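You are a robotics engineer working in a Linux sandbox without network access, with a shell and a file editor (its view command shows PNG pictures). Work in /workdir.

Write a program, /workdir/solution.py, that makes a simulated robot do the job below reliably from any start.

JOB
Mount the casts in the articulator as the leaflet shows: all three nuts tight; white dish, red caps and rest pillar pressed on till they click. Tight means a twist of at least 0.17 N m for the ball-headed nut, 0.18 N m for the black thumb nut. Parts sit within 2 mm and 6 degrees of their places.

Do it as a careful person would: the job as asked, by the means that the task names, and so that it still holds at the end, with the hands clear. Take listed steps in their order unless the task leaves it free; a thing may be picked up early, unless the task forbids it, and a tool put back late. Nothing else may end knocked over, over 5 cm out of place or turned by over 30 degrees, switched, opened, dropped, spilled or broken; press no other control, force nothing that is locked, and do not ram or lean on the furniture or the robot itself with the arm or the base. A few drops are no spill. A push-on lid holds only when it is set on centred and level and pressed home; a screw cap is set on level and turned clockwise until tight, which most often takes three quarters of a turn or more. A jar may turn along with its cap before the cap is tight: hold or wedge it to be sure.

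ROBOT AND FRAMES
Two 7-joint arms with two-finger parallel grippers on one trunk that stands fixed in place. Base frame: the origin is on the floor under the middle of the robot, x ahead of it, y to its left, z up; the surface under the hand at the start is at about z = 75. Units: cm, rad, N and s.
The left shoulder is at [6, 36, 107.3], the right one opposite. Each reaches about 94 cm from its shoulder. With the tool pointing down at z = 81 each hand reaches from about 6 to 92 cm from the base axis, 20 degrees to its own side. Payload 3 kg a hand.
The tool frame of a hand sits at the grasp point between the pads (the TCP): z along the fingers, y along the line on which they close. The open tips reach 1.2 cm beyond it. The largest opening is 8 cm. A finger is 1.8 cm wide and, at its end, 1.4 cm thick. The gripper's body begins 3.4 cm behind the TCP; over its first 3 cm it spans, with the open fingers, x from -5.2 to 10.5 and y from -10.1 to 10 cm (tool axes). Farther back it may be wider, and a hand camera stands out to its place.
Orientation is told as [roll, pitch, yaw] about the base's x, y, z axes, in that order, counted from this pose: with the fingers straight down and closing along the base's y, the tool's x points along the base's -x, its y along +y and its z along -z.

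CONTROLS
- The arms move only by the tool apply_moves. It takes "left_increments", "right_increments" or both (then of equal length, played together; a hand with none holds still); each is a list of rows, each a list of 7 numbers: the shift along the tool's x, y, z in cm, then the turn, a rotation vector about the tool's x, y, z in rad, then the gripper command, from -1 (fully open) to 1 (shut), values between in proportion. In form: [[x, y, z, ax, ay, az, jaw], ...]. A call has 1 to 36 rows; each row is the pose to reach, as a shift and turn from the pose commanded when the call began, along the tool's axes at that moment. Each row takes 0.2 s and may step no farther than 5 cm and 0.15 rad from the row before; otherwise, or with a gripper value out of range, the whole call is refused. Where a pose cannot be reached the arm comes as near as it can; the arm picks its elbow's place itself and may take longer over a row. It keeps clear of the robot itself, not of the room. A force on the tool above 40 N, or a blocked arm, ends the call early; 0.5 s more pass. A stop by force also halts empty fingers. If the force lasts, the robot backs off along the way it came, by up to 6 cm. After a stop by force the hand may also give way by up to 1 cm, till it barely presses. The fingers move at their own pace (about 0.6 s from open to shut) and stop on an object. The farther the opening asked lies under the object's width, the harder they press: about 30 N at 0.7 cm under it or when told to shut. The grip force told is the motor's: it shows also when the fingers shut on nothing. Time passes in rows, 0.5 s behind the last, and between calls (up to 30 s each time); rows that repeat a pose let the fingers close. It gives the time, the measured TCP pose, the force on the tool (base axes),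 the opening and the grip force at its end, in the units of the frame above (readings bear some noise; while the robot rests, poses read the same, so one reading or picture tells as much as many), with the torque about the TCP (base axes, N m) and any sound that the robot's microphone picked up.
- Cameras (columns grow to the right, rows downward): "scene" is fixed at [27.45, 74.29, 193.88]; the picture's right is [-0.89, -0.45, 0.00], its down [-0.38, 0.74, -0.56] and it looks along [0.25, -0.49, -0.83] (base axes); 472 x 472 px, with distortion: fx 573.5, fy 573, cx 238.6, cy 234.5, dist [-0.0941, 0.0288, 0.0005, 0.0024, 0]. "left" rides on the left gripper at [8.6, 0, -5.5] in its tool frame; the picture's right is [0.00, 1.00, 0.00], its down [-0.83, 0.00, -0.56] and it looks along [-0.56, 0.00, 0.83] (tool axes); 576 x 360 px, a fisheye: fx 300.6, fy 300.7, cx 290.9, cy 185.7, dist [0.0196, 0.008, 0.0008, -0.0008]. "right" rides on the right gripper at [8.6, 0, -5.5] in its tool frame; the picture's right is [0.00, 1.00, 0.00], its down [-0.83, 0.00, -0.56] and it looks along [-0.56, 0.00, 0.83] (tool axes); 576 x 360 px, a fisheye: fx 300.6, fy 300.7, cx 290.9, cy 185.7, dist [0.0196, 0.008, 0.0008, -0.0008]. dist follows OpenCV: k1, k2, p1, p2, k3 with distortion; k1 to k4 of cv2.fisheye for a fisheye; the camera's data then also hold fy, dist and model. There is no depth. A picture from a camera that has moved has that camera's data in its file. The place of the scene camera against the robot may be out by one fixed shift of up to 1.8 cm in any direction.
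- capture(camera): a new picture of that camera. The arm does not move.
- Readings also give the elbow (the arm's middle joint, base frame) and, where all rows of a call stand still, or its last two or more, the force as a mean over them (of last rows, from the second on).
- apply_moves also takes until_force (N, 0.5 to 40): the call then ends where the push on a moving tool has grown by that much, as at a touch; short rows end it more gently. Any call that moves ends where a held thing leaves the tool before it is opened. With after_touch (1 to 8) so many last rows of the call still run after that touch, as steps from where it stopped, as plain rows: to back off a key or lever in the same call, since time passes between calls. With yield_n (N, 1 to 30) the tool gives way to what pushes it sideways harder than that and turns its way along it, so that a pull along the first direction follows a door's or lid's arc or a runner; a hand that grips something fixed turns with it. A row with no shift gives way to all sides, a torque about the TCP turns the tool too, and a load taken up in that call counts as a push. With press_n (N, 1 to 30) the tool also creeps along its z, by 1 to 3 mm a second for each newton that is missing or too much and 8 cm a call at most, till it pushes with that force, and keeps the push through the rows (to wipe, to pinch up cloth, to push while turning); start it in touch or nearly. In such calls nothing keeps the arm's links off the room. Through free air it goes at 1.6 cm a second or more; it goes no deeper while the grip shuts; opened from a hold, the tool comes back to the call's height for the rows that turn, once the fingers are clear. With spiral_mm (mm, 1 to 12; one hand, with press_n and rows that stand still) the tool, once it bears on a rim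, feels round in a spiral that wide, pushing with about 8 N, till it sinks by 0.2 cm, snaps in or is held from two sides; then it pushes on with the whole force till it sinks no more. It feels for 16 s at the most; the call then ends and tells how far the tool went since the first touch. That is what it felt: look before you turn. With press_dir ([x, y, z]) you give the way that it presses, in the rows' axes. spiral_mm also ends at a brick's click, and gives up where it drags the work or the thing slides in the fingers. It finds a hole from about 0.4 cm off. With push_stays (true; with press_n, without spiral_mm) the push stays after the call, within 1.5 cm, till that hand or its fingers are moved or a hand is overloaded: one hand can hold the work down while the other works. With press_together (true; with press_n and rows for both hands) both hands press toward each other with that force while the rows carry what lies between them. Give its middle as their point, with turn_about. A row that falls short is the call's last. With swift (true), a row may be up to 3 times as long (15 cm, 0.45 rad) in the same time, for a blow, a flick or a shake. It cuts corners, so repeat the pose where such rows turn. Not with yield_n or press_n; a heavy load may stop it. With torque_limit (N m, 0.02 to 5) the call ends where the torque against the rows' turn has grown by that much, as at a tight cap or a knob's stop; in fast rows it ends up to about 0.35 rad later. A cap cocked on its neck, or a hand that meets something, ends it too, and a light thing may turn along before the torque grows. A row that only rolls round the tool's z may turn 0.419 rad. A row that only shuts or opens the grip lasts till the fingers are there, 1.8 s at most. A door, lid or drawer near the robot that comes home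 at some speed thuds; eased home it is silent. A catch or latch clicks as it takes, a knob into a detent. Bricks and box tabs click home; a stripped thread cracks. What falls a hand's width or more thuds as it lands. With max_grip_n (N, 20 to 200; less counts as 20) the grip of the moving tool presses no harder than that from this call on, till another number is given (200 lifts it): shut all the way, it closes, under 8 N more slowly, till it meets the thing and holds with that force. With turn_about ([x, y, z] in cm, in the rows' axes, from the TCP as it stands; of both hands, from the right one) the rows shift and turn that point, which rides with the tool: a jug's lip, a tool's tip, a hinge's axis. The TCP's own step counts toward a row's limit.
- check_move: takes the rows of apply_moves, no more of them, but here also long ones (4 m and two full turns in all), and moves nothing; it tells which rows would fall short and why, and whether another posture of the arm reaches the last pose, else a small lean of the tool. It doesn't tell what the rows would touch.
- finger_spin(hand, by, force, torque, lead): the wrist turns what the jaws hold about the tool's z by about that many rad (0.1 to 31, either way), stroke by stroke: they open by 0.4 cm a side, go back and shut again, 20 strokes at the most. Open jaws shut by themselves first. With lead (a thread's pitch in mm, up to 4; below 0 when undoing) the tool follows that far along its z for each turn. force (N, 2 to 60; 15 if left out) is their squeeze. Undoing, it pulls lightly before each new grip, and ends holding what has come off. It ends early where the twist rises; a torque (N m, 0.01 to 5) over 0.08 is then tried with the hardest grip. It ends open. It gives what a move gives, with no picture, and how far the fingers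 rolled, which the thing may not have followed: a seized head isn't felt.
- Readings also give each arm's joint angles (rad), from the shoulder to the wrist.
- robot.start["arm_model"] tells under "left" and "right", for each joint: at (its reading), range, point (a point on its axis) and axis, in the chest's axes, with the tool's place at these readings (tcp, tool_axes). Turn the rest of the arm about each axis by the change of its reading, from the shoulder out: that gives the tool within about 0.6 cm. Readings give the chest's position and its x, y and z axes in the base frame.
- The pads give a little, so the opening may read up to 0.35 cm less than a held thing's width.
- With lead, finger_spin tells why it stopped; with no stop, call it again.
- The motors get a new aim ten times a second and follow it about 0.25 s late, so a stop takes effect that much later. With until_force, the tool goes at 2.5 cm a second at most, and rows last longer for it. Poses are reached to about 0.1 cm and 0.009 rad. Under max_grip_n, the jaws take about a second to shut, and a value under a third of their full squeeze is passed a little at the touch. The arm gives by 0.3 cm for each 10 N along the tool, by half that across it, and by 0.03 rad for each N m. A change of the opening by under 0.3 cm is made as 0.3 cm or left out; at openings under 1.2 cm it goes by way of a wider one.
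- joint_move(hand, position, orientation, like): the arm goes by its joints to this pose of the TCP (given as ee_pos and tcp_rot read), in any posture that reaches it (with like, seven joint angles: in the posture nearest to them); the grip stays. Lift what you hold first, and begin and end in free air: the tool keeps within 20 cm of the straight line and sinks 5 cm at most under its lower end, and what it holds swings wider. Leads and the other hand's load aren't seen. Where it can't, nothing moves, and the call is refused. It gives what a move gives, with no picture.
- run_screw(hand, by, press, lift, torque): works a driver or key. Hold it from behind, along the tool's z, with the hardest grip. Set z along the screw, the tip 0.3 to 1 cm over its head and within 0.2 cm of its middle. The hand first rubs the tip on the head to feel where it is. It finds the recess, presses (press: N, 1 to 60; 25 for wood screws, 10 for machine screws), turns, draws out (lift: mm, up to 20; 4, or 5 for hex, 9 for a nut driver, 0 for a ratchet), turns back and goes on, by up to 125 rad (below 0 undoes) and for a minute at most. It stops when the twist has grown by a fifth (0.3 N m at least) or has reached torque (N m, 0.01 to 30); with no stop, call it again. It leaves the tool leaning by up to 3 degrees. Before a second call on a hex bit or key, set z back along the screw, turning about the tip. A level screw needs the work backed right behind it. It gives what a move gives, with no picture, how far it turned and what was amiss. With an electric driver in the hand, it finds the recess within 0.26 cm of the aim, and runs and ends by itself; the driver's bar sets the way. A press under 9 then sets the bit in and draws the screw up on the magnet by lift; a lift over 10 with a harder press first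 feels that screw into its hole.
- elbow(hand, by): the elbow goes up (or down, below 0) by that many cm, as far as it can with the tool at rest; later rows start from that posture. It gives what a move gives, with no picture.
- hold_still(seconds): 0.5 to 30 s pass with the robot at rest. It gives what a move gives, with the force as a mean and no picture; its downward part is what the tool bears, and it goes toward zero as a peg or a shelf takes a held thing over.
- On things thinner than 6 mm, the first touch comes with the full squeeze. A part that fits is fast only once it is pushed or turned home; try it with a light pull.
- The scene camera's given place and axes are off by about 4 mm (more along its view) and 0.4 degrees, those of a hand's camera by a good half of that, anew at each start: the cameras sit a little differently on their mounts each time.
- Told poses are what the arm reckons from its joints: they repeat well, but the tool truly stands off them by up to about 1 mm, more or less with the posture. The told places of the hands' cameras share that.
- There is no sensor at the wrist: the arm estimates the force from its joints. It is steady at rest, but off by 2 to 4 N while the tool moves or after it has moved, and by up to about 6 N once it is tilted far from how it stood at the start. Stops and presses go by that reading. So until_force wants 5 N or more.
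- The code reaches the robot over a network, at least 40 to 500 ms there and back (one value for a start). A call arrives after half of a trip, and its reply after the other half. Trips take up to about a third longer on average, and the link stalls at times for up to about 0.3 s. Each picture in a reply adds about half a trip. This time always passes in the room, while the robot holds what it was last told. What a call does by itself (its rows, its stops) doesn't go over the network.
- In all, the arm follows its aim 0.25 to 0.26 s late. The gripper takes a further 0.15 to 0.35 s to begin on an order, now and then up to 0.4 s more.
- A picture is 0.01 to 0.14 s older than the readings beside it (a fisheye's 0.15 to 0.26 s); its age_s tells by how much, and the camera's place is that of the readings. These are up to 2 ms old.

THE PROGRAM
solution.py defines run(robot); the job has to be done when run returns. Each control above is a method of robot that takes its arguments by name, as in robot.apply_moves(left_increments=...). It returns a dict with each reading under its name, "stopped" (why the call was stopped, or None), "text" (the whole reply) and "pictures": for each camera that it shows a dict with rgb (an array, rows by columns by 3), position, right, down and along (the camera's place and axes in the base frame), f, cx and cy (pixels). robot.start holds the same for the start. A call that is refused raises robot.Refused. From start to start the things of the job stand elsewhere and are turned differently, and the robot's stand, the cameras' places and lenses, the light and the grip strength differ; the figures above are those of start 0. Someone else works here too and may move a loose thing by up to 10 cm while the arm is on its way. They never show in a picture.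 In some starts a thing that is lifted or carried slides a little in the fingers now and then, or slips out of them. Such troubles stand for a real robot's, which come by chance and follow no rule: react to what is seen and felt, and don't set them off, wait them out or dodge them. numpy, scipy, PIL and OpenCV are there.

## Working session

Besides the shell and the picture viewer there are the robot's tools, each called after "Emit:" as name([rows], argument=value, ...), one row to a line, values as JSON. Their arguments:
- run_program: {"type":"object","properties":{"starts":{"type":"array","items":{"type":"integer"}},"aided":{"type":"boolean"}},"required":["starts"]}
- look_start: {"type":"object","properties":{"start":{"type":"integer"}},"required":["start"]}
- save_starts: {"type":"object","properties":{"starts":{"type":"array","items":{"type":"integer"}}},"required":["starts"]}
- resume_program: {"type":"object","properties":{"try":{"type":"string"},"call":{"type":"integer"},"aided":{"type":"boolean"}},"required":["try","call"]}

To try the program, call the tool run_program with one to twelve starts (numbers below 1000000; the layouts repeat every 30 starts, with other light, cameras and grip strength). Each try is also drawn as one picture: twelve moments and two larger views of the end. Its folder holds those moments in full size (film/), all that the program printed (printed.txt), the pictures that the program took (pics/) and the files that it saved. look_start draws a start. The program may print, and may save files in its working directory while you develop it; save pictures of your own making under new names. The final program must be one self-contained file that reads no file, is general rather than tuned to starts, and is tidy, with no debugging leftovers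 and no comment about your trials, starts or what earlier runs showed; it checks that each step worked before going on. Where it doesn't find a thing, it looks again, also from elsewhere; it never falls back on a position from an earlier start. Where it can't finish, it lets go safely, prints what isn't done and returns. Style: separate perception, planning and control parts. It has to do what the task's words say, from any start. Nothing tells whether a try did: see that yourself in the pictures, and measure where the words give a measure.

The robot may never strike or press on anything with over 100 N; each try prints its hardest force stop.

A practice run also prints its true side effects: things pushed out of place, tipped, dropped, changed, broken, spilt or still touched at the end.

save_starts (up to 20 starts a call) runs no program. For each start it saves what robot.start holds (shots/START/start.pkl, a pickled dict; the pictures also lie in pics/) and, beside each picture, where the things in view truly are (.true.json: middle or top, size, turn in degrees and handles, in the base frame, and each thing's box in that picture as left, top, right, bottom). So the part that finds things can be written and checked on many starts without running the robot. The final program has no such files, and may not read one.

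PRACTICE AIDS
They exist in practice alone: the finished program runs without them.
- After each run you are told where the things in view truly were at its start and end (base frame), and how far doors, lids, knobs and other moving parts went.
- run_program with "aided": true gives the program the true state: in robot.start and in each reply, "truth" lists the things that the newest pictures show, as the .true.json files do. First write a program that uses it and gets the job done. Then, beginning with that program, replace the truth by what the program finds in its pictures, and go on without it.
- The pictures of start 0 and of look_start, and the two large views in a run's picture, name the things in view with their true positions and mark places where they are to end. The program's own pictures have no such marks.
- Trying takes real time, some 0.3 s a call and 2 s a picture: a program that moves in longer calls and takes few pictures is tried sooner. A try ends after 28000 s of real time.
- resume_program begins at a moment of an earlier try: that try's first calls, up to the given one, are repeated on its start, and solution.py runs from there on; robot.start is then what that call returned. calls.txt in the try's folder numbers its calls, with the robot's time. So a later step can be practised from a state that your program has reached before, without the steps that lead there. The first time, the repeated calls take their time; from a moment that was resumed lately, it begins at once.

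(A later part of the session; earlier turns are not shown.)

```bash
cd /workdir; cat src/60_arm* src/70_look*
```

```text
# =============================================================================
# Control: one arm
# =============================================================================

class Setback(Exception):
    """A step did not go as planned; it may be tried again after a new look."""


class Failure(Exception):
    """The job can't be finished."""


class Arm:
    """One arm with its gripper and camera. Poses are those of the tool in the base frame."""

    def __init__(self, robot, name):
        self.robot, self.name = robot, name
        self.kinematics = Kinematics(robot.start, name)
        self.side = self.kinematics.side
        self.camera = Camera()
        self.jaw, self.parked, self.clicked = -1.0, False, False
        self.reply = robot.start
        self.aim = self.pose        # the pose last commanded, from which rows are counted
        self.mount = inverse(self.pose) @ Picture(robot.start['pictures'][name], self.pose, self.opening, self.camera).told

    def _reading(self, key):
        return self.reply[f'{self.name}_{key}']

    @property
    def pose(self):
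        return pose_at(self._reading('ee_pos'), Rotation.from_euler('xyz', self._reading('tcp_rot')).as_matrix() @ DOWN)

    @property
    def yaw(self):
        return yaw_of(self.pose[:3, :3] @ DOWN.T)

    @property
    def opening(self):
        return self._reading('gripper_width')

    @property
    def joints(self):
        return np.array(self._reading('joint angles'))

    def call(self, control, **arguments):
        self.reply = getattr(self.robot, control)(**arguments)
        self.aim, self.parked = self.pose, False
        self.clicked |= any(sound in str(self.reply.get('heard')) for sound in ('snap', 'click'))
        return self.reply

    def rows(self, poses, **options):
        """Runs through the poses, one a row. Returns why it stopped early, if it did."""
        rows = [[*map(float, local[:3, 3]), *map(float, turn_of(local)), float(self.jaw)]
                for local in (inverse(self.aim) @ pose for pose in poses)]
        stopped = self.call('apply_moves', **{f'{self.name}_increments': rows}, **options)['stopped']
        distance, angle = gap_between(self.pose, poses[-1])
        if not stopped and 'press_n' not in options and distance < 0.25 and angle < 0.03:
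            self.aim = blend(poses[-1], self.pose, 0.35)
        return stopped

    def follow(self, goals, step=4.0, spin=0.14, rest=0, **options):
        """Goes in straight lines through the goals. Returns why it stopped early, if it did."""
        shortfalls = 0
        while True:
            poses, last = [], self.aim
            for goal in goals:
                distance, angle = gap_between(last, goal)
                count = int(np.ceil(max(distance / step, angle / spin) - 1e-3))
                poses += [blend(last, goal, (k + 1) / count) for k in range(count)]
                last = goal
            poses += [last] * max(rest, 1 - len(poses))
            batch, goals = poses[:36], poses[36:]
            stopped = self.rows(batch, **options)
            if stopped:
                return stopped
            distance, angle = gap_between(self.pose, batch[-1])
            if distance > 0.5 or angle > 0.04:
                shortfalls, goals = shortfalls + 1, goals or [last]
            if not goals or shortfalls == 3:
                return 'it fell short' if goals else None

    def go(self, goals, **options):
        stopped = self.follow(goals, **options)
        if stopped:
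            raise Setback(f'the {self.name} arm stopped on its way ({stopped})')

    def travel(self, goal, obstacles, load=None):
        """Goes to the goal over whatever stands between, first swinging the elbow to where it will keep clear."""
        opening = self.opening if load else max(self.opening, 4 * (1 - self.jaw))

        def way():
            return route(self.kinematics, self.pose, self.joints[6], goal, obstacles, opening, load)
        poses = way()
        if better_posture(self.kinematics, self.joints, poses, obstacles):
            lift = next((h for h in range(8) if obstacles.admit(shifted(self.pose, UP * h), opening, 2.0, load)), 8)
            self.go([shifted(self.pose, UP * lift)], rest=1)
            self.swing_elbow(better_posture(self.kinematics, self.joints, way(), obstacles))
            poses = way()
        self.go(poses, rest=1)

    def swing_elbow(self, postures):
        """Goes through the postures, as far as the robot allows, with the tool where it is."""
        here = {'position': self._reading('ee_pos'), 'orientation': self._reading('tcp_rot')}
        with suppress(self.robot.Refused):
            for posture in postures:
                self.call('joint_move', hand=self.name, like=posture.tolist(), **here)

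    def rise(self, lift):
        self.follow([raised(self.pose, lift)], step=2.0, rest=1)

    def park(self, obstacles=None):
        """Goes to the arm's own side, out of the other's way."""
        if not self.parked:
            rest = tool_pose([47, 48 if self.side > 0 else -36, 104], 0, 0.25)
            self.aim_jaws(8.0)
            self.travel(rest, obstacles) if obstacles else self.go([rest], rest=1)
            self.parked = True

    def settle(self, goal):
        """Goes to the goal through free air, and takes out what an earlier push has left of an error."""
        self.go(sweep_to(self.kinematics, self.pose, self.joints[6], goal)[1:], rest=1)
        for _ in range(2):
            if gap_between(self.pose, goal)[0] > 0.08:
                self.aim = self.pose
                self.go([goal], rest=1)

    def hover(self, goal):
        """Comes down on the goal from a little higher, taking out what the arm lags on the way."""
        for lift in (0.25, 0.0):
            self.aim = self.pose
            self.go([shifted(goal, UP * lift)], step=1.5, rest=1)
        self.aim = self.pose

    def lower(self, goal, step=0.2, force=8):
        """Goes gently toward the goal. Returns whether it touched something on the way."""
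        stopped = self.follow([goal], step=step, until_force=force)
        return stopped is not None

    def press(self, force, poses=None, **options):
        """Pushes straight down with this force, standing still or going through the poses."""
        down = -self.aim[2, :3]
        return self.rows(poses or [self.aim] * 7, press_n=force, press_dir=down.tolist(), **options)

    def spin(self, angle, torque, pitch):
        """Turns what lies between the fingers clockwise, stroke by stroke. Returns why it stopped early, if it did."""
        stopped = self.call('finger_spin', hand=self.name, by=angle, force=20, torque=torque, lead=10 * pitch)['stopped']
        self.aim_jaws(self.opening)
        return stopped

    def aim_jaws(self, opening):
        """Sets the opening that the fingers take up with the next rows."""
        self.jaw = float(np.clip(1 - opening / 4, -1, 1))

    def set_jaws(self, opening, **options):
        self.aim_jaws(opening)
        return self.rows([self.aim] * 3, **options)

    def picture(self):
        reply = self.robot.capture(camera=self.name)
        return Picture(reply['pictures'][self.name], self.pose, self.opening, self.camera)


# =============================================================================
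# Control: looking
# =============================================================================

class Lookout:
    """Takes the pictures that keep the scene true."""

    SWEEPS = ((0.0, ((39, 34), (55, 34), (70, 34), (70, 11), (55, 11), (39, 11))),
              (0.7, ((44, 36), (60, 36), (74, 30), (62, 16), (58, -2), (42, 8))),
              (-0.7, ((36, 38), (52, 38), (68, 38), (68, 20), (52, 20), (36, 20))))

    def __init__(self, arms):
        self.arms, self.scene = arms, None

    def park(self, but=None):
        for arm in self.arms:
            if arm is not but and not arm.parked:
                arm.park(self.scene and obstacles_of(self.scene))

    def look_from(self, arm, pose):
        self.park(but=arm)
        arm.aim_jaws(8.0)
        arm.travel(pose, obstacles_of(self.scene))
        return arm.picture()

    def sweep(self, number):
        """Pictures of the whole desk from high above; each number gives other views."""
        yaw, places = self.SWEEPS[number]
        pictures = []
        for arm in self.arms:
            self.park(but=arm if self.scene else None)
            for x, y in places:
                pose = tool_pose([x, arm.side * y, 106], arm.side * yaw, 0.25)
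                arm.aim_jaws(8.0)
                arm.travel(pose, obstacles_of(self.scene)) if self.scene else arm.follow([pose], rest=1)
                pictures.append(arm.picture())
        return pictures

    def survey(self):
        """Finds the desk, the lower frame and as many of the parts as show."""
        pictures = []
        for number in range(len(self.SWEEPS)):
            pictures += self.sweep(number)
            for arm in self.arms:
                own = [picture for picture in pictures if picture.camera is arm.camera]
                learn_table_tone(own)
                calibrate_on_fingers(own[-1])
            self.scene = find_scene(pictures) or self.scene
            if self.scene and min(part.rating for part in self.scene.others()) > TRUSTED:
                break
        if not self.scene or self.scene.frame.rating < TRUSTED:
            raise Failure('the lower frame was not found')

    def finder(self, pictures, part, near=True):
        known = [other for other in self.scene.others(part) if other.rating > TRUSTED]
        return Finder(pictures, self.scene.desk, known, part.middle if near else None)

    def search(self, part):
        """Looks over the whole desk for a part that is not where it was."""
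        pictures = []
        for number in range(len(self.SWEEPS)):
            pictures += self.sweep(number)
            if part.update(self.finder(pictures, part, near=False).find(part.kind, thorough=True)):
                return
        raise Failure(f'the {part.kind.name} was not found')

    def relocate(self):
        """Looks from high above for an articulator that is not where it was."""
        frame = self.scene.frame
        for number in range(len(self.SWEEPS)):
            pictures = self.sweep(number)
            if self.track([pictures[k] for k in best_views(pictures, LOWER.shape, frame.pose, 4)]):
                frame.rating = 1.0
                return
        raise Failure('the articulator was not found')

    def inspect(self, arm, part, last):
        """Measures a loose part from close by, ending with the tool turned much like `last`. Returns the pictures."""
        farther = 0.0
        for attempt in range(4):
            expected = part.middle
            pictures = [self.look_from(arm, pose) for pose in viewpoints(arm, self.scene, part, last, farther)]
            finder = self.finder(pictures, part)
            seen = pictures and (part.update(finder.find(part.kind, part.pose))
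                                 or part.update(finder.find(part.kind, part.pose, thorough=True)))
            if seen and not farther and np.linalg.norm(part.middle - expected) < 3:
                return pictures
            if not seen and farther:
                break
            farther = 0.0 if seen else 13.0
        part.rating = 0.0
        raise Setback(f'the {part.kind.name} is not where it was')

    def recheck(self, arm, part, pictures):
        """A last look before the fingers come down."""
        pictures = pictures + [arm.picture()]
        now = self.finder(pictures[-1:], part).judge(part.kind, part.pose, 0.03)
        if now.rating < 0.6 * TRUSTED or np.linalg.norm(now.middle - part.middle) > 0.5:
            raise Setback(f'the {part.kind.name} has moved')
        finder = self.finder(pictures, part)
        part.update(finder.levelled(finder.judge(part.kind, part.pose, 0.05)))

    def track(self, pictures, seat=None):
        """Takes the articulator's pose, and that of one mounted part in it, from the pictures. Returns whether they show it."""
        scene = self.scene
        fit = fit_articulator(scene, pictures, scene.frame.pose)
        if fit.score < FITTING:
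            fit = find_articulator(scene, pictures)
        if fit.score < FITTING:
            return False
        scene.frame.pose = fit.pose
        if seat:
            fit = fit_seat(scene, seat, pictures)
            if fit.score > FITTING:
                seat.pose = squared(inverse(scene.frame.pose) @ fit.pose, seat.pose[2, 3])
        return True

    def calibrate(self, arm):
        """Learns how the arm's camera sits, from three views of the bare lower frame."""
        frame = self.scene.frame
        pictures = [self.look_from(arm, tool_pose(frame.middle + 12 * UP, arm.side * yaw * DEG)) for yaw in (-85, -15, 55)]
        if not self.track(pictures):
            frame.rating = 0.0
            raise Setback('the lower frame is not where it was')
        sights = [(picture, LOWER.shape, False) for picture in pictures] + [(pictures[1], finger_marks(8.0), True)]
        calibrate(arm.camera, sights, FINE, frame.pose)
        self.track(pictures)

    def measure_mounted(self, arm, step, part, place):
        """The fit of a part that should sit at this place of the articulator, in the lower frame's axes.

        A doubtful first look, from where the hand stands, is followed by two from the sides.
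        """
        scene, pictures = self.scene, [arm.picture()]
        for again in (False, True):
            part.pose = scene.frame.pose @ place
            if again:
                pictures = [self.look_from(arm, pose) for pose in viewpoints(arm, scene, part, arm.pose)[::-1]] or pictures
            self.track([picture.masked(*part.blocker) for picture in pictures])
            fit = fit_mounted(scene, step, place, pictures)
            if sits_right(step.kind, fit, place):
                break
        return fit
```

```bash
cd /workdir; cat src/80_hand*
```

```text
# =============================================================================
# Control: handling the parts
# =============================================================================

@dataclass
class Load:
    """A part in the fingers."""
    part: Part
    move: Move
    hold: np.ndarray        # its pose in the tool's axes
    origin: np.ndarray      # the tool's pose when it was taken

    @property
    def pose(self):
        return self.move.arm.pose @ self.hold

    @property
    def body(self):
        return self.part.kind.shape, self.hold

    @property
    def lost(self):
        return self.move.arm.opening < self.move.width - 0.6


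@dataclass
class Fitting:
    """A part that has been put into the articulator, and is yet to be made fast and checked."""
    step: Step
    part: Part
    arm: Arm
    place: np.ndarray       # in the lower frame's axes
    yaw: float              # of the tool when the part met its seat
    fast: bool = False      # whether it has clicked, or has been turned tight
    squared: bool = False   # whether the plate that the thumb nut holds has been set square


class Handler:
    """Picks parts up, sets them down and puts them into the articulator."""

    SEATED = 0.27           # how far over its place a part may stop and count as seated

    def __init__(self, lookout):
        self.lookout, self.scene, self.load = lookout, lookout.scene, None

    def pick(self, part, move, pictures):
        arm, kind = move.arm, part.kind
        clearance = apply(part.pose, kind.shape.corners)[:, 2].max() + 2.6 - (part.pose @ move.grasp)[2, 3]
        arm.aim_jaws(move.opening)
        arm.travel(raised(part.pose @ move.grasp, clearance), obstacles_of(self.scene))
        self.lookout.recheck(arm, part, pictures)
        tool = part.pose @ move.grasp
        arm.hover(raised(tool, clearance - 0.7))
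        if arm.lower(tool, step=0.5, force=10) and gap_between(arm.pose, tool)[0] > 0.35:
            arm.go([raised(tool, clearance)])
            raise Setback(f'the fingers met something over the {kind.name}')
        arm.set_jaws(0.0, max_grip_n=kind.squeeze)
        if abs(arm.opening - move.width) > 0.45:
            arm.set_jaws(move.opening)
            arm.go([raised(tool, clearance)])
            raise Setback(f'the fingers did not close right on the {kind.name}')
        hold = inverse(arm.pose) @ part.pose
        hold[1, 3] -= apply(hold, move.grasp[:3, 3])[1]
        self.load = Load(part, move, hold, arm.pose)
        arm.go([shifted(arm.pose, UP * (3.6 if part.in_holder else 1.5))], step=1.0)

    def check_grip(self):
        if self.load.lost:
            raise Setback(f'the {self.load.part.kind.name} has slipped out of the fingers')

    def carry(self, tool):
        self.check_grip()
        self.load.move.arm.travel(tool, obstacles_of(self.scene, self.load.part), self.load.body)
        self.check_grip()

    def let_go(self):
        """Opens the fingers, and takes them up clear of the part."""
        load, arm = self.load, self.load.move.arm
        load.part.pose = load.pose
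        arm.set_jaws(min(8.0, load.move.width + RELEASE_SPARE))
        self.load = None
        arm.rise(apply(load.part.pose, load.part.kind.shape.corners)[:, 2].max() + 4.5 - arm.pose[2, 3])

    def set_down(self, tool, settled):
        """Lowers the load, at this pose of the tool, till it stands."""
        part, arm = self.load.part, self.load.move.arm
        self.carry(shifted(tool, UP * (3.8 if part.in_holder else 1.5)))
        arm.lower(shifted(tool, -0.8 * UP), step=0.3, force=7)
        self.let_go()
        part.pose = settled

    def put_back(self):
        self.set_down(self.load.origin, self.load.origin @ self.load.hold)

    def give_up_load(self):
        """Sets the load on whatever is under it, if it is still held. It is next looked for on the desk there."""
        load, arm, kind = self.load, self.load.move.arm, self.load.part.kind
        if not load.lost:
            arm.lower(shifted(arm.pose, (TABLE_Z - arm.pose[2, 3]) * UP), step=0.5)
        place = apply(load.pose, kind.shape.middle)
        load.part.pose = pose_at([*place[:2], self.scene.desk.level(place)]) @ kind.rests[-1 if kind.slender else 0]
        self.load = None
        arm.set_jaws(min(8.0, load.move.width + RELEASE_SPARE))
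        arm.rise(3.0)

    def tool_for(self, step, turned, lift=0.0):
        """The tool's pose that holds the load this far over its place."""
        return shifted(self.scene.frame.pose @ self.scene.place_of(step) @ turned @ inverse(self.load.hold), UP * lift)

    def height_over(self, step):
        return apply(inverse(self.scene.frame.pose), self.load.pose[:3, 3])[2] - step.place[2]

    def sight(self, step, turned):
        """Brings the load over its place, and measures both the load and the place on the way down."""
        load, arm, frame, seen = self.load, self.load.move.arm, self.scene.frame, []
        high = max(step.entry + 4, TABLE_Z + 11 - self.tool_for(step, turned)[2, 3])
        lifts, gripped = [high, step.entry + 0.9], load.hold
        for _ in range(5):
            lift = lifts.pop(0)
            if seen:
                arm.go([self.tool_for(step, turned, lift)], step=2.0, rest=1)
                self.check_grip()
            else:
                self.carry(self.tool_for(step, turned, lift))
            picture, before = arm.picture(), frame.pose
            fit = fit_held(step.kind, gripped, picture)
            if fit.score < 0.6 * FITTING:
                raise Setback(f'the {step.kind.name} has turned in the fingers')
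            load.hold = inverse(picture.tool) @ fit.pose
            if gap_between(load.hold, gripped)[0] > 0.25:
                gripped = load.hold
            seen.append(picture.masked(step.kind.shape, fit.pose))
            if not self.lookout.track(seen, self.scene.seat_of(step)):
                lifts, seen = [high + 10, high, step.entry + 0.9], []
            elif gap_between(before, frame.pose)[0] > 1.0:
                lifts, seen = [high, step.entry + 0.9], []
            elif not lifts:
                return
        frame.rating = 0.0
        raise Setback('the articulator is not where it was')

    def insert(self, step):
        """Brings the load into its seat, or onto its thread, where the fingers still hold it."""
        load, arm = self.load, self.load.move.arm
        turned = squared(inverse(self.scene.frame.pose) @ load.move.target, 0.0)
        turned[:3, 3] = 0
        for shift in (0.0, 0.0, 0.15, -0.15):
            self.sight(step, turned)
            if step.twist and tilt_of(load.hold @ pose_at([0, 0, 0], DOWN)) > 5 * DEG:
                raise Setback(f'the {step.kind.name} sits askew in the fingers')
            goal = shifted(self.tool_for(step, turned), shift * unit(arm.pose[:3, 0] * [1, 1, 0]))
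            arm.hover(shifted(goal, UP * (step.entry + 0.3)))
            arm.clicked = False
            arm.lower(shifted(goal, -0.4 * UP), step=0.2 if step.entry < 3 else 0.35)
            self.check_grip()
            if self.height_over(step) < step.entry + 0.35 if step.twist else self.feel_home(step):
                return Fitting(step, load.part, arm, self.scene.place_of(step) @ turned, arm.yaw)
            arm.go([shifted(arm.pose, UP * (step.entry + 1.5 - self.height_over(step)))], step=1.0)
        raise Setback(f'the {step.kind.name} did not go into its place')

    def feel_home(self, step):
        """Works a load that has stopped short down into its seat. Returns whether it is there."""
        arm, limit = self.load.move.arm, self.SEATED + 0.1 * step.clicks
        for _ in range(3):
            height = self.height_over(step)
            if height > limit and not arm.clicked:
                arm.press(10, [arm.aim] * 3, spiral_mm=3)
            if self.height_over(step) > height - 0.15:
                break
        return arm.clicked or self.height_over(step) <= limit


class Fastener:
    """Presses, screws and rights parts that sit in the articulator."""

    THREAD_PITCH = 0.125
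    NUT_LEVEL = 1.75        # of the TCP over a nut's place: the fingertips stay clear of what the nut clamps

    def __init__(self, scene):
        self.scene = scene

    def over(self, fitting, height, turned=0.0):
        """The tool on the part's axis, this far over its place."""
        return tool_pose(apply(self.scene.frame.pose @ fitting.place, height * UP), fitting.yaw + turned)

    def across(self, arm, place, bearing):
        """The tool at a place of the articulator, with its pads closing along a bearing of the lower frame."""
        frame = self.scene.frame.pose
        tools = np.array([tool_pose(apply(frame, place), yaw_of(frame) + bearing + side * np.pi / 2) for side in (1, -1)])
        return tools[np.argmin(arm.kinematics.strain(tools) + 0.1 * np.abs(arm.kinematics.estimate(tools)[1] - arm.joints[6]))]

    def come_to(self, arm, tool, opening):
        arm.aim_jaws(opening)
        arm.travel(shifted(tool, 3.5 * UP), obstacles_of(self.scene))
        arm.settle(tool)

    def twist(self, arm, tool, width, angle):
        """Grips a part with the tool at this pose, turns it anticlockwise by the angle and lets go."""
        self.come_to(arm, tool, width + 1.2)
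        arm.set_jaws(0.0, max_grip_n=200)
        arm.follow([turned_about(arm.aim, about_z(angle), tool[:3, 3])], spin=0.05, rest=1)
        arm.set_jaws(width + RELEASE_SPARE)
        arm.rise(3.5)

    def press_home(self, fitting):
        """Pushes harder and harder till the part clicks."""
        for force in (20, 28, 34):
            if not fitting.arm.clicked:
                fitting.arm.press(force)
        fitting.fast = fitting.arm.clicked

    def poke_home(self, fitting):
        """The same with the shut fingertips on top of the part."""
        arm, top = fitting.arm, fitting.step.kind.shape.corners[:, 2].max() + FINGERTIP
        self.come_to(arm, self.over(fitting, top + fitting.step.entry + 0.5), 0.0)
        if arm.lower(self.over(fitting, top - 0.5)):
            self.press_home(fitting)
        arm.rise(4.5)

    def start_thread(self, fitting):
        """Turns the nut that the fingers hold under a light push, so that the thread takes it."""
        arm, axis = fitting.arm, self.over(fitting, 0.0)[:3, 3]
        arm.press(7, [arm.aim] * 3)
        angles = [*np.linspace(0, FIRST_TURN, 26)[1:], FIRST_TURN]
        arm.press(7, [turned_about(arm.aim, about_z(-angle), axis) for angle in angles], torque_limit=0.3)

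    def restart_thread(self, fitting):
        """Turns a nut that the thread has not taken back, and starts it anew."""
        arm, height, width = fitting.arm, fitting.step.entry + 1.1, fitting.step.kind.grips[0].width
        self.come_to(arm, self.over(fitting, height, -FIRST_TURN), width + 1.2)
        arm.set_jaws(0.0, max_grip_n=200)
        arm.follow([self.over(fitting, height, angle) for angle in np.linspace(-FIRST_TURN, 0, 3)])
        self.start_thread(fitting)
        arm.set_jaws(width + RELEASE_SPARE)
        arm.rise(4.5)

    def screw_down(self, fitting):
        """Spins a nut that is started on its thread till its twist is well over what is asked.

        Weak pads slip before that; the last round then makes sure of a smaller margin.
        """
        arm, step, tool = fitting.arm, fitting.step, self.over(fitting, self.NUT_LEVEL)
        self.come_to(arm, tool, step.kind.grips[0].width + 1.2)
        for margin in (1.45, 1.45, 1.45, 1.45, 1.1):
            arm.settle(tool)
            stopped = arm.spin(4 * np.pi, margin * step.twist, self.THREAD_PITCH)
            if stopped:
                break
        fitting.fast = 'torque' in (stopped or '')
        arm.set_jaws(step.kind.grips[0].width + 1.2)
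        arm.rise(5.0)

    def square_plate(self, fitting):
        """Undoes the thumb nut a little, and turns back the orange plate, which the thread drags to the end of its play."""
        arm, plate = fitting.arm, self.scene.mounted_part(ORANGE_PLATE)
        fitting.fast = False
        self.twist(arm, self.over(fitting, self.NUT_LEVEL - 0.15, -1.5), THUMB_NUT.grips[0].width, 50 * DEG)
        self.twist(arm, self.across(arm, apply(plate.pose, 1.35 * UP), 0.0), ORANGE_PLATE.grips[0].width, 8 * DEG)
        fitting.squared = True

    def plumb(self, arm, step):
        """Sets the pin upright in its guide: the pads square its head one way, then the other."""
        grip = step.kind.grips[0]
        for bearing in (np.pi / 2, 0.0):
            self.twist(arm, self.across(arm, apply(self.scene.place_of(step), grip.point) + 0.45 * UP, bearing), grip.width, 0.0)
```

```bash
cd /workdir; cat src/90_job* dev/hooks.py dev/recorder.py
```

```text
# =============================================================================
# The job
# =============================================================================

class Job:
    """Goes through the leaflet, and tries again where a step goes wrong."""

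    ATTEMPTS = 8

    def __init__(self, robot):
        self.refused = robot.Refused
        self.arms = [Arm(robot, 'left'), Arm(robot, 'right')]
        self.lookout = Lookout(self.arms)
        self.scene = self.handler = self.fastener = self.fitting = None
        self.shunned = []       # grasps that have failed in the present step

    def persist(self, action, *arguments):
        """Carries the action out, starting it afresh after each setback."""
        self.shunned = []
        for _ in range(self.ATTEMPTS):
            try:
                return action(*arguments)
            except (Setback, self.refused) as setback:
                reason = str(setback)
                print(f'Trying again: {reason}.')
                self.free_hands()
        raise Failure(reason)

    def free_hands(self):
        """Puts back what is still held."""
        handler = self.handler
        if handler and handler.load:
            try:
                handler.put_back()
            except (Setback, self.refused):
                handler.give_up_load()

    def take(self, part, plan, clearing=True):
        """Looks at the part and picks it up for the move that `plan` asks of a planner. Returns that move."""
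        def move_of(arms):
            return plan(Planner(arms, self.scene, part, self.shunned))

        if part.rating < TRUSTED:
            self.lookout.search(part)
        move = move_of(self.arms)
        for _ in range(2):
            arm = move.arm if move else self.arms[int(part.middle[1] < 0)]
            pictures = self.lookout.inspect(arm, part, part.pose @ move.grasp if move else arm.pose)
            move = move_of([arm]) or move_of(self.arms)
            if move and move.arm is arm:
                self.shunned.append((arm.name, (part.pose @ move.grasp)[:3, :3]))
                self.handler.pick(part, move, pictures)
                self.shunned.pop()
                return move
        blocker = part_that_blocks(self.arms, self.scene, part, plan) if clearing else None
        if blocker:
            self.move_aside(blocker, clearing=False)
        raise Setback(f'the hands had no room to move the {part.kind.name}')

    def move_aside(self, part, clearing=True):
        move = self.take(part, Planner.stopover, clearing)
        self.handler.set_down(move.target @ move.grasp, move.settled)

    def start(self):
        self.lookout.survey()
        self.scene = self.lookout.scene
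        self.handler, self.fastener = Handler(self.lookout), Fastener(self.scene)

    def set_up(self):
        """Step 1: the lower frame stands where both arms reach it, with room around it."""
        scene = self.scene
        if scene.frame.rating < TRUSTED:
            self.lookout.search(scene.frame)
        site = scene.site = choose_site(self.arms, scene)
        for _ in scene.loose:
            part = part_in_the_way(self.arms, scene)
            if part is None:
                break
            self.move_aside(part)
        if site is not scene.frame.pose:
            move = self.take(scene.frame, lambda planner: planner.direct(site))
            self.handler.set_down(move.target @ move.grasp, site)
        for arm in sorted(self.arms, key=lambda arm: arm.parked):
            self.lookout.calibrate(arm)
        if gap_between(scene.frame.pose, site)[0] > 2.5:
            raise Setback('the lower frame does not stand where it should')

    def fetch(self, step):
        """Takes up a part for the step, by way of the desk where it has to be turned upright or handed over."""
        scene = self.scene
        parts = [part for part in scene.loose if part.kind is step.kind]
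        part = min(parts, key=lambda part: (part.rating < TRUSTED, np.linalg.norm(part.middle - scene.frame.middle)))
        for stops in range(6):
            scene.site = scene.frame.pose
            move = self.take(part, lambda planner: planner.toward(scene.site @ scene.place_of(step), step.twist > 0, stops))
            if move.settled is None:
                return
            self.handler.set_down(move.target @ move.grasp, move.settled)
        raise Setback(f'the {step.kind.name} could not be turned upright')

    def put_in(self, step):
        self.fetch(step)
        self.fitting = self.handler.insert(step)
        if step.twist:
            self.fastener.start_thread(self.fitting)
        elif step.clicks:
            self.fastener.press_home(self.fitting)
        self.handler.let_go()

    def mount(self, step):
        """Puts the step's part in, makes it fast and checks it."""
        scene, fastener = self.scene, self.fastener
        if scene.frame.rating < TRUSTED:
            self.lookout.relocate()
        if not self.fitting:
            self.put_in(step)
        fitting = self.fitting
        if step.twist:
            fastener.screw_down(fitting)
        elif step.clicks and not fitting.fast:
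            fastener.poke_home(fitting)
        fit = self.lookout.measure_mounted(fitting.arm, step, fitting.part, fitting.place)
        if not self.is_done(fitting, fit):
            self.prepare_retry(fitting, fit)
            raise Setback(f'the {step.kind.name} is not home')
        if step.kind is THUMB_NUT and not fitting.squared:
            fastener.square_plate(fitting)
            return self.mount(step)
        measured = blend(fitting.place, fit.pose, 0.5 * sits_right(step.kind, fit, fitting.place))
        scene.mount(fitting.part, squared(measured, step.place[2]))
        self.fitting = None

    @staticmethod
    def is_done(fitting, fit):
        step, right = fitting.step, sits_right(fitting.step.kind, fit, fitting.place)
        if step.twist:
            return fitting.fast and (right or fit.score < FITTING)
        return fitting.fast if step.clicks else right

    def prepare_retry(self, fitting, fit):
        """A nut that sits on its thread stays there to be turned on; any other part is to be taken up again."""
        step = fitting.step
        aside, height = offset_from(step.kind, fit, fitting.place)
        if not (step.twist and fit.score > FITTING and aside < 0.5):
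            fitting.part.pose, self.fitting = self.scene.frame.pose @ fit.pose, None
        elif height > step.entry - 0.15:
            self.fastener.restart_thread(fitting)

    def plumb_pin(self):
        step = next(step for step in LEAFLET if step.kind is PIN)
        arm = min(self.arms, key=lambda arm: arm.parked)
        above = self.fastener.across(arm, np.add(step.place, 16 * UP), np.pi / 2)
        self.lookout.track([self.lookout.look_from(arm, above)], self.scene.seat_of(step))
        self.fastener.plumb(arm, step)

    def work(self):
        self.persist(self.start)
        self.persist(self.set_up)
        for step in LEAFLET:
            self.persist(self.mount, step)
        self.persist(self.plumb_pin)

    def withdraw(self):
        self.free_hands()
        for arm in self.arms:
            try:
                arm.park(self.scene and obstacles_of(self.scene))
            except (Setback, self.refused) as setback:
                print(f'The {arm.name} arm is not parked: {setback}.')


def run(robot):
    job = Job(robot)
    try:
        job.work()
        print('The casts are mounted.')
    except Failure as failure:
        left = [step.kind.name for step in LEAFLET[len(job.scene.mounted) if job.scene else 0:]]
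        print(f'Stopped: {failure}. Not done: {", ".join(left) or "setting the pin plumb"}.')
    finally:
        job.withdraw()

# ---- development hooks: logging and checkpoints
import os, functools
KINDS = {k.name: k for k in [LOWER] + [s.kind for s in LEAFLET]}
TRUE = {'ball-headed nut':NUT,'black thumb nut':THUMB_NUT,'blue mounted cast':BLUE_CAST,'blue mounting plate':BLUE_PLATE,'cross brace':BRACE,'incisal pin':PIN,'lower articulator frame':LOWER,'orange mounting plate':ORANGE_PLATE,'red joint cap':CAP,'red wax bite':WAX,'square post':POST,'upper articulator frame':UPPER,'white incisal dish':DISH,'yellow mounted cast':YELLOW_CAST}
JOB = PRESS = None
def ps(p): return f'[{p[0,3]:.2f} {p[1,3]:.2f} {p[2,3]:.2f} y{yaw_of(p)/DEG:.1f} t{tilt_of(p)/DEG:.1f}]'
def dp(a, b): return f'{np.round(a[:3,3]-b[:3,3],2).tolist()} {np.round(turn_of(a[:3,:3]@b[:3,:3].T)/DEG,1).tolist()}'
def after(owner, name):
    def deco(note):
        old = owner[name] if isinstance(owner, dict) else getattr(owner, name)
        @functools.wraps(old)
        def new(*a, **k):
            t = time.time(); r = old(*a, **k); note(r, time.time() - t, *a, **k); return r
        owner.__setitem__(name, new) if isinstance(owner, dict) else setattr(owner, name, new)
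    return deco
def truth_near(kind, point, r=3):
    for _, _, reply in JOB.arms[0].robot.calls[::-1]:
        if reply.get('truth'):
            return [(t['centre'], t['yaw'], t['tilt']) for t in reply['truth'] if TRUE.get(t['name'], PILLAR) is kind and np.linalg.norm(np.subtract(t['centre'], point)) < r]
    return ''
def held():
    h = JOB.handler
    return ps(inverse(h.scene.frame.pose) @ h.load.pose) if h and h.load else ''
G = globals()
@after(G, 'find_scene')
def _(r, t, pictures): log('scene', f'{t:.0f}s', r and (round(r.desk.front), round(r.desk.right)), r and ' | '.join(f'{p.kind.name[:8]} {p.rating:.2f} {p.middle[0]:.0f},{p.middle[1]:.0f}' + (f' t{tilt_of(p.pose)/DEG:.0f}' if tilt_of(p.pose) > .1 else '') for p in r.others()))
@after(G, 'choose_site')
def _(r, t, arms, scene): log('site', f'{t:.0f}s', ps(scene.frame.pose), '->', ps(r))
@after(G, 'part_in_the_way')
def _(r, t, arms, scene): log('in the way', f'{t:.0f}s', r and r.kind.name)
@after(Finder, 'find')
def _(r, t, self, kind, expected=None, thorough=False):
    if JOB and JOB.scene: log('  find', kind.name, f'{t:.1f}s', r and f'{r.rating:.2f} {ps(r.pose)} mid {r.middle.round(2).tolist()}', r and expected is not None and np.linalg.norm(r.middle - apply(expected, kind.shape.middle)), r and truth_near(kind, r.middle))
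def _plan(r, t, self, *a, **k):
    if r is None: return log('  plan none', f'{t:.1f}s')
    a, b = self.part.pose @ r.grasp, r.target @ r.grasp
    log('  plan', f'{t:.1f}s', r.arm.name, 'direct' if r.settled is None else f'stop {ps(r.target)}->{ps(r.settled)}', 'open', float(r.opening), 'at', r.grasp[:3, 3], 'lean', np.arccos(-a[2, 2]) / DEG, np.arccos(-b[2, 2]) / DEG, 'yaw', yaw_of(a[:3, :3] @ DOWN.T) / DEG, yaw_of(b[:3, :3] @ DOWN.T) / DEG)
after(Planner, 'direct')(_plan); after(Planner, 'stopover')(_plan)
@after(Lookout, 'recheck')
def _(r, t, self, arm, part, pictures): log('  recheck', part.rating, part.middle, ps(part.pose))
@after(Handler, 'pick')
def _(r, t, self, part, move, pictures): log('  picked', move.arm.opening, move.arm._reading('finger_force'), 'hold-plan', dp(self.load.hold, inverse(move.grasp)))
@after(G, 'fit_held')
def _(r, t, kind, hold, picture):
    new = inverse(picture.tool) @ r.pose; m = pose_at(kind.shape.middle); log('  held', f'{r.score:.2f} g{r.growth*100:.1f}', dp(new @ m, hold @ m), truth_near(kind, (r.pose @ m)[:3, 3]), (r.pose @ m)[:3, 3])
@after(G, 'fit_articulator')
def _(r, t, scene, pictures, guess):
    if guess is scene.frame.pose: log('  frame', f'{r.score:.2f} seen {r.seen:.2f}', dp(r.pose, guess), ps(r.pose))
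@after(G, 'fit_seat')
def _(r, t, scene, seat, pictures): log('  seat', f'{r.score:.2f} n{r.count}', ps(inverse(scene.frame.pose) @ r.pose))
@after(G, 'fit_mounted')
def _(r, t, scene, step, place, pictures):
    kind = step.kind; tr = truth_near(kind, apply(scene.frame.pose @ r.pose, kind.shape.middle)); log('  mounted', f'{r.score:.2f} n{r.count} g{r.growth*100:.1f}', ps(r.pose), 'meant', ps(place), [(apply(inverse(scene.frame.pose), c).round(2).tolist(), y, ti) for c, y, ti in tr])
@after(Arm, 'hover')
def _(r, t, self, goal): log('  hover', dp(self.pose, goal), self._reading('force'))
@after(Arm, 'lower')
def _(r, t, self, goal, **k): log('  lower', r, dp(self.pose, goal), held(), self._reading('force'))
@after(Arm, 'press')
def _(r, t, self, force, poses=None, **k): log('  press', force, list(k), r, held(), f'{self.pose[2,3]:.2f}', self._reading('force'), self._reading('moment'), [l for l in self.reply['text'].split('\n') if not l.startswith(('left', 'right', 'chest', 't:', 'truth', 'stopped'))])
@after(Arm, 'call')
def _(r, t, self, control, **k):
    if control != 'apply_moves': log('  ' + control, r['stopped'], r.get('fingers rolled'), ps(inverse(JOB.scene.frame.pose) @ self.pose @ pose_at([0, 0, 0], DOWN)) if JOB.scene else '', self.opening, self._reading('force'))
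    elif r['stopped'] and not {'until_force', 'press_n'} & set(k): log('  STOP', r['stopped'], ps(self.pose))
    if r.get('heard'): log('  HEARD', r['heard'])
    global PRESS
    p = r.get('hardest press of base, trunk or arm so far')
    if p and p != PRESS: PRESS = p; log('  ARMPRESS', p, self.name, ps(self.pose), self._reading('elbow'))
@after(Lookout, 'calibrate')
def _(r, t, self, arm): log('calibrated', arm.name, arm.camera.mount_error[:3, 3], turn_of(arm.camera.mount_error) / DEG)
_free = Job.free_hands
def free_hands(self):
    e = __import__('sys').exc_info()[1]; log('!! SETBACK' if e else 'end', repr(e)); _free(self)
Job.free_hands = free_hands
def freeze(job):
    pp = lambda L: [(p.kind.name, p.pose, p.rating) for p in L]; s = job.scene; d = s.desk
    return dict(start={**job.arms[0].robot.start}, cams=[(a.camera.mount_error, a.camera.table_tone, a.jaw, a.parked) for a in job.arms], desk=(d.front, d.right, d.left, d.mats, d.leaflet, d.rough), frame=s.frame.pose, loose=pp(s.loose), mounted=pp(s.mounted), holders=s.holders, count=Recorder.count)
def thaw(S):
    pp = lambda L: [Part(KINDS[n], p, r) for n, p, r in L]
    return Scene(Desk(*S['desk']), Part(LOWER, S['frame'], .5), pp(S['loose']), pp(S['mounted']), S['holders'], S['frame'])
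OPT = dict(l.split(None, 1) for l in open('/workdir/dev/options.txt').read().splitlines() if l.strip())
def work(self):
    global JOB; JOB = self
    if 'resume' in OPT:
        S = RESUMED; Recorder.count = S['count']; self.scene = self.lookout.scene = thaw(S); self.handler = Handler(self.lookout); self.fastener = Fastener(self.scene)
        for a, c in zip(self.arms, S['cams']): a.call('hold_still', seconds=.5); a.camera.mount_error, a.camera.table_tone, a.jaw, a.parked = c
    else:
        self.persist(self.start); self.persist(self.set_up)
    exec(OPT.get('exec', ''), globals())
    while len(self.scene.mounted) < int(OPT.get('stop', 17)):
        n = len(self.scene.mounted); pickle.dump(freeze(self), open(f'state{n}.pkl', 'wb')); log(f'== {n}', LEAFLET[n].kind.name, 't', self.arms[0].robot.now)
        if str(n) in OPT.get('skip', '').split(): self.scene.mounted.append(Part(LEAFLET[n].kind, pose_at(LEAFLET[n].place))); continue
        self.persist(self.mount, LEAFLET[n])
    pickle.dump(freeze(self), open(f'state{len(self.scene.mounted)}.pkl', 'wb')); log('== 17 plumb t', self.arms[0].robot.now)
    if len(self.scene.mounted) == 17: self.persist(self.plumb_pin)
    log('== finished', 't', self.arms[0].robot.now)
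Job.work = work
_run = run
def run(robot):
    global RESUMED
    RESUMED = pickle.load(open(OPT['resume'], 'rb')) if 'resume' in OPT else None
    _run(Recorder(robot, RESUMED and RESUMED['start']))


import pickle, time
_log = open('log.txt', 'a')
_t0 = time.time()
def log(*a):
    print(f'[{Recorder.count} {time.time() - _t0:.0f}s]', *[np.round(x, 2).tolist() if isinstance(x, (np.ndarray, np.floating)) else round(x, 2) if isinstance(x, float) else x for x in a], file=_log, flush=True)

class Recorder:
    """Development only: keeps every call and reply."""
    count = 0
    def __init__(self, robot, start=None):
        self._robot, self.start, self.Refused, self.calls, self.now = robot, start or robot.start, robot.Refused, [], 0
        self._file = open('calls.pks', 'wb'); pickle.dump(self.start, self._file)
    def __getattr__(self, name):
        if name.startswith('__'): raise AttributeError(name)
        def call(**kw):
            r = getattr(self._robot, name)(**kw)
            Recorder.count += 1; self.now = r.get('t', self.now)
            self.calls = self.calls[-30:] + [(name, kw, r)]
            pickle.dump((Recorder.count, name, kw, r), self._file); self._file.flush()
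            return r
        return call
```

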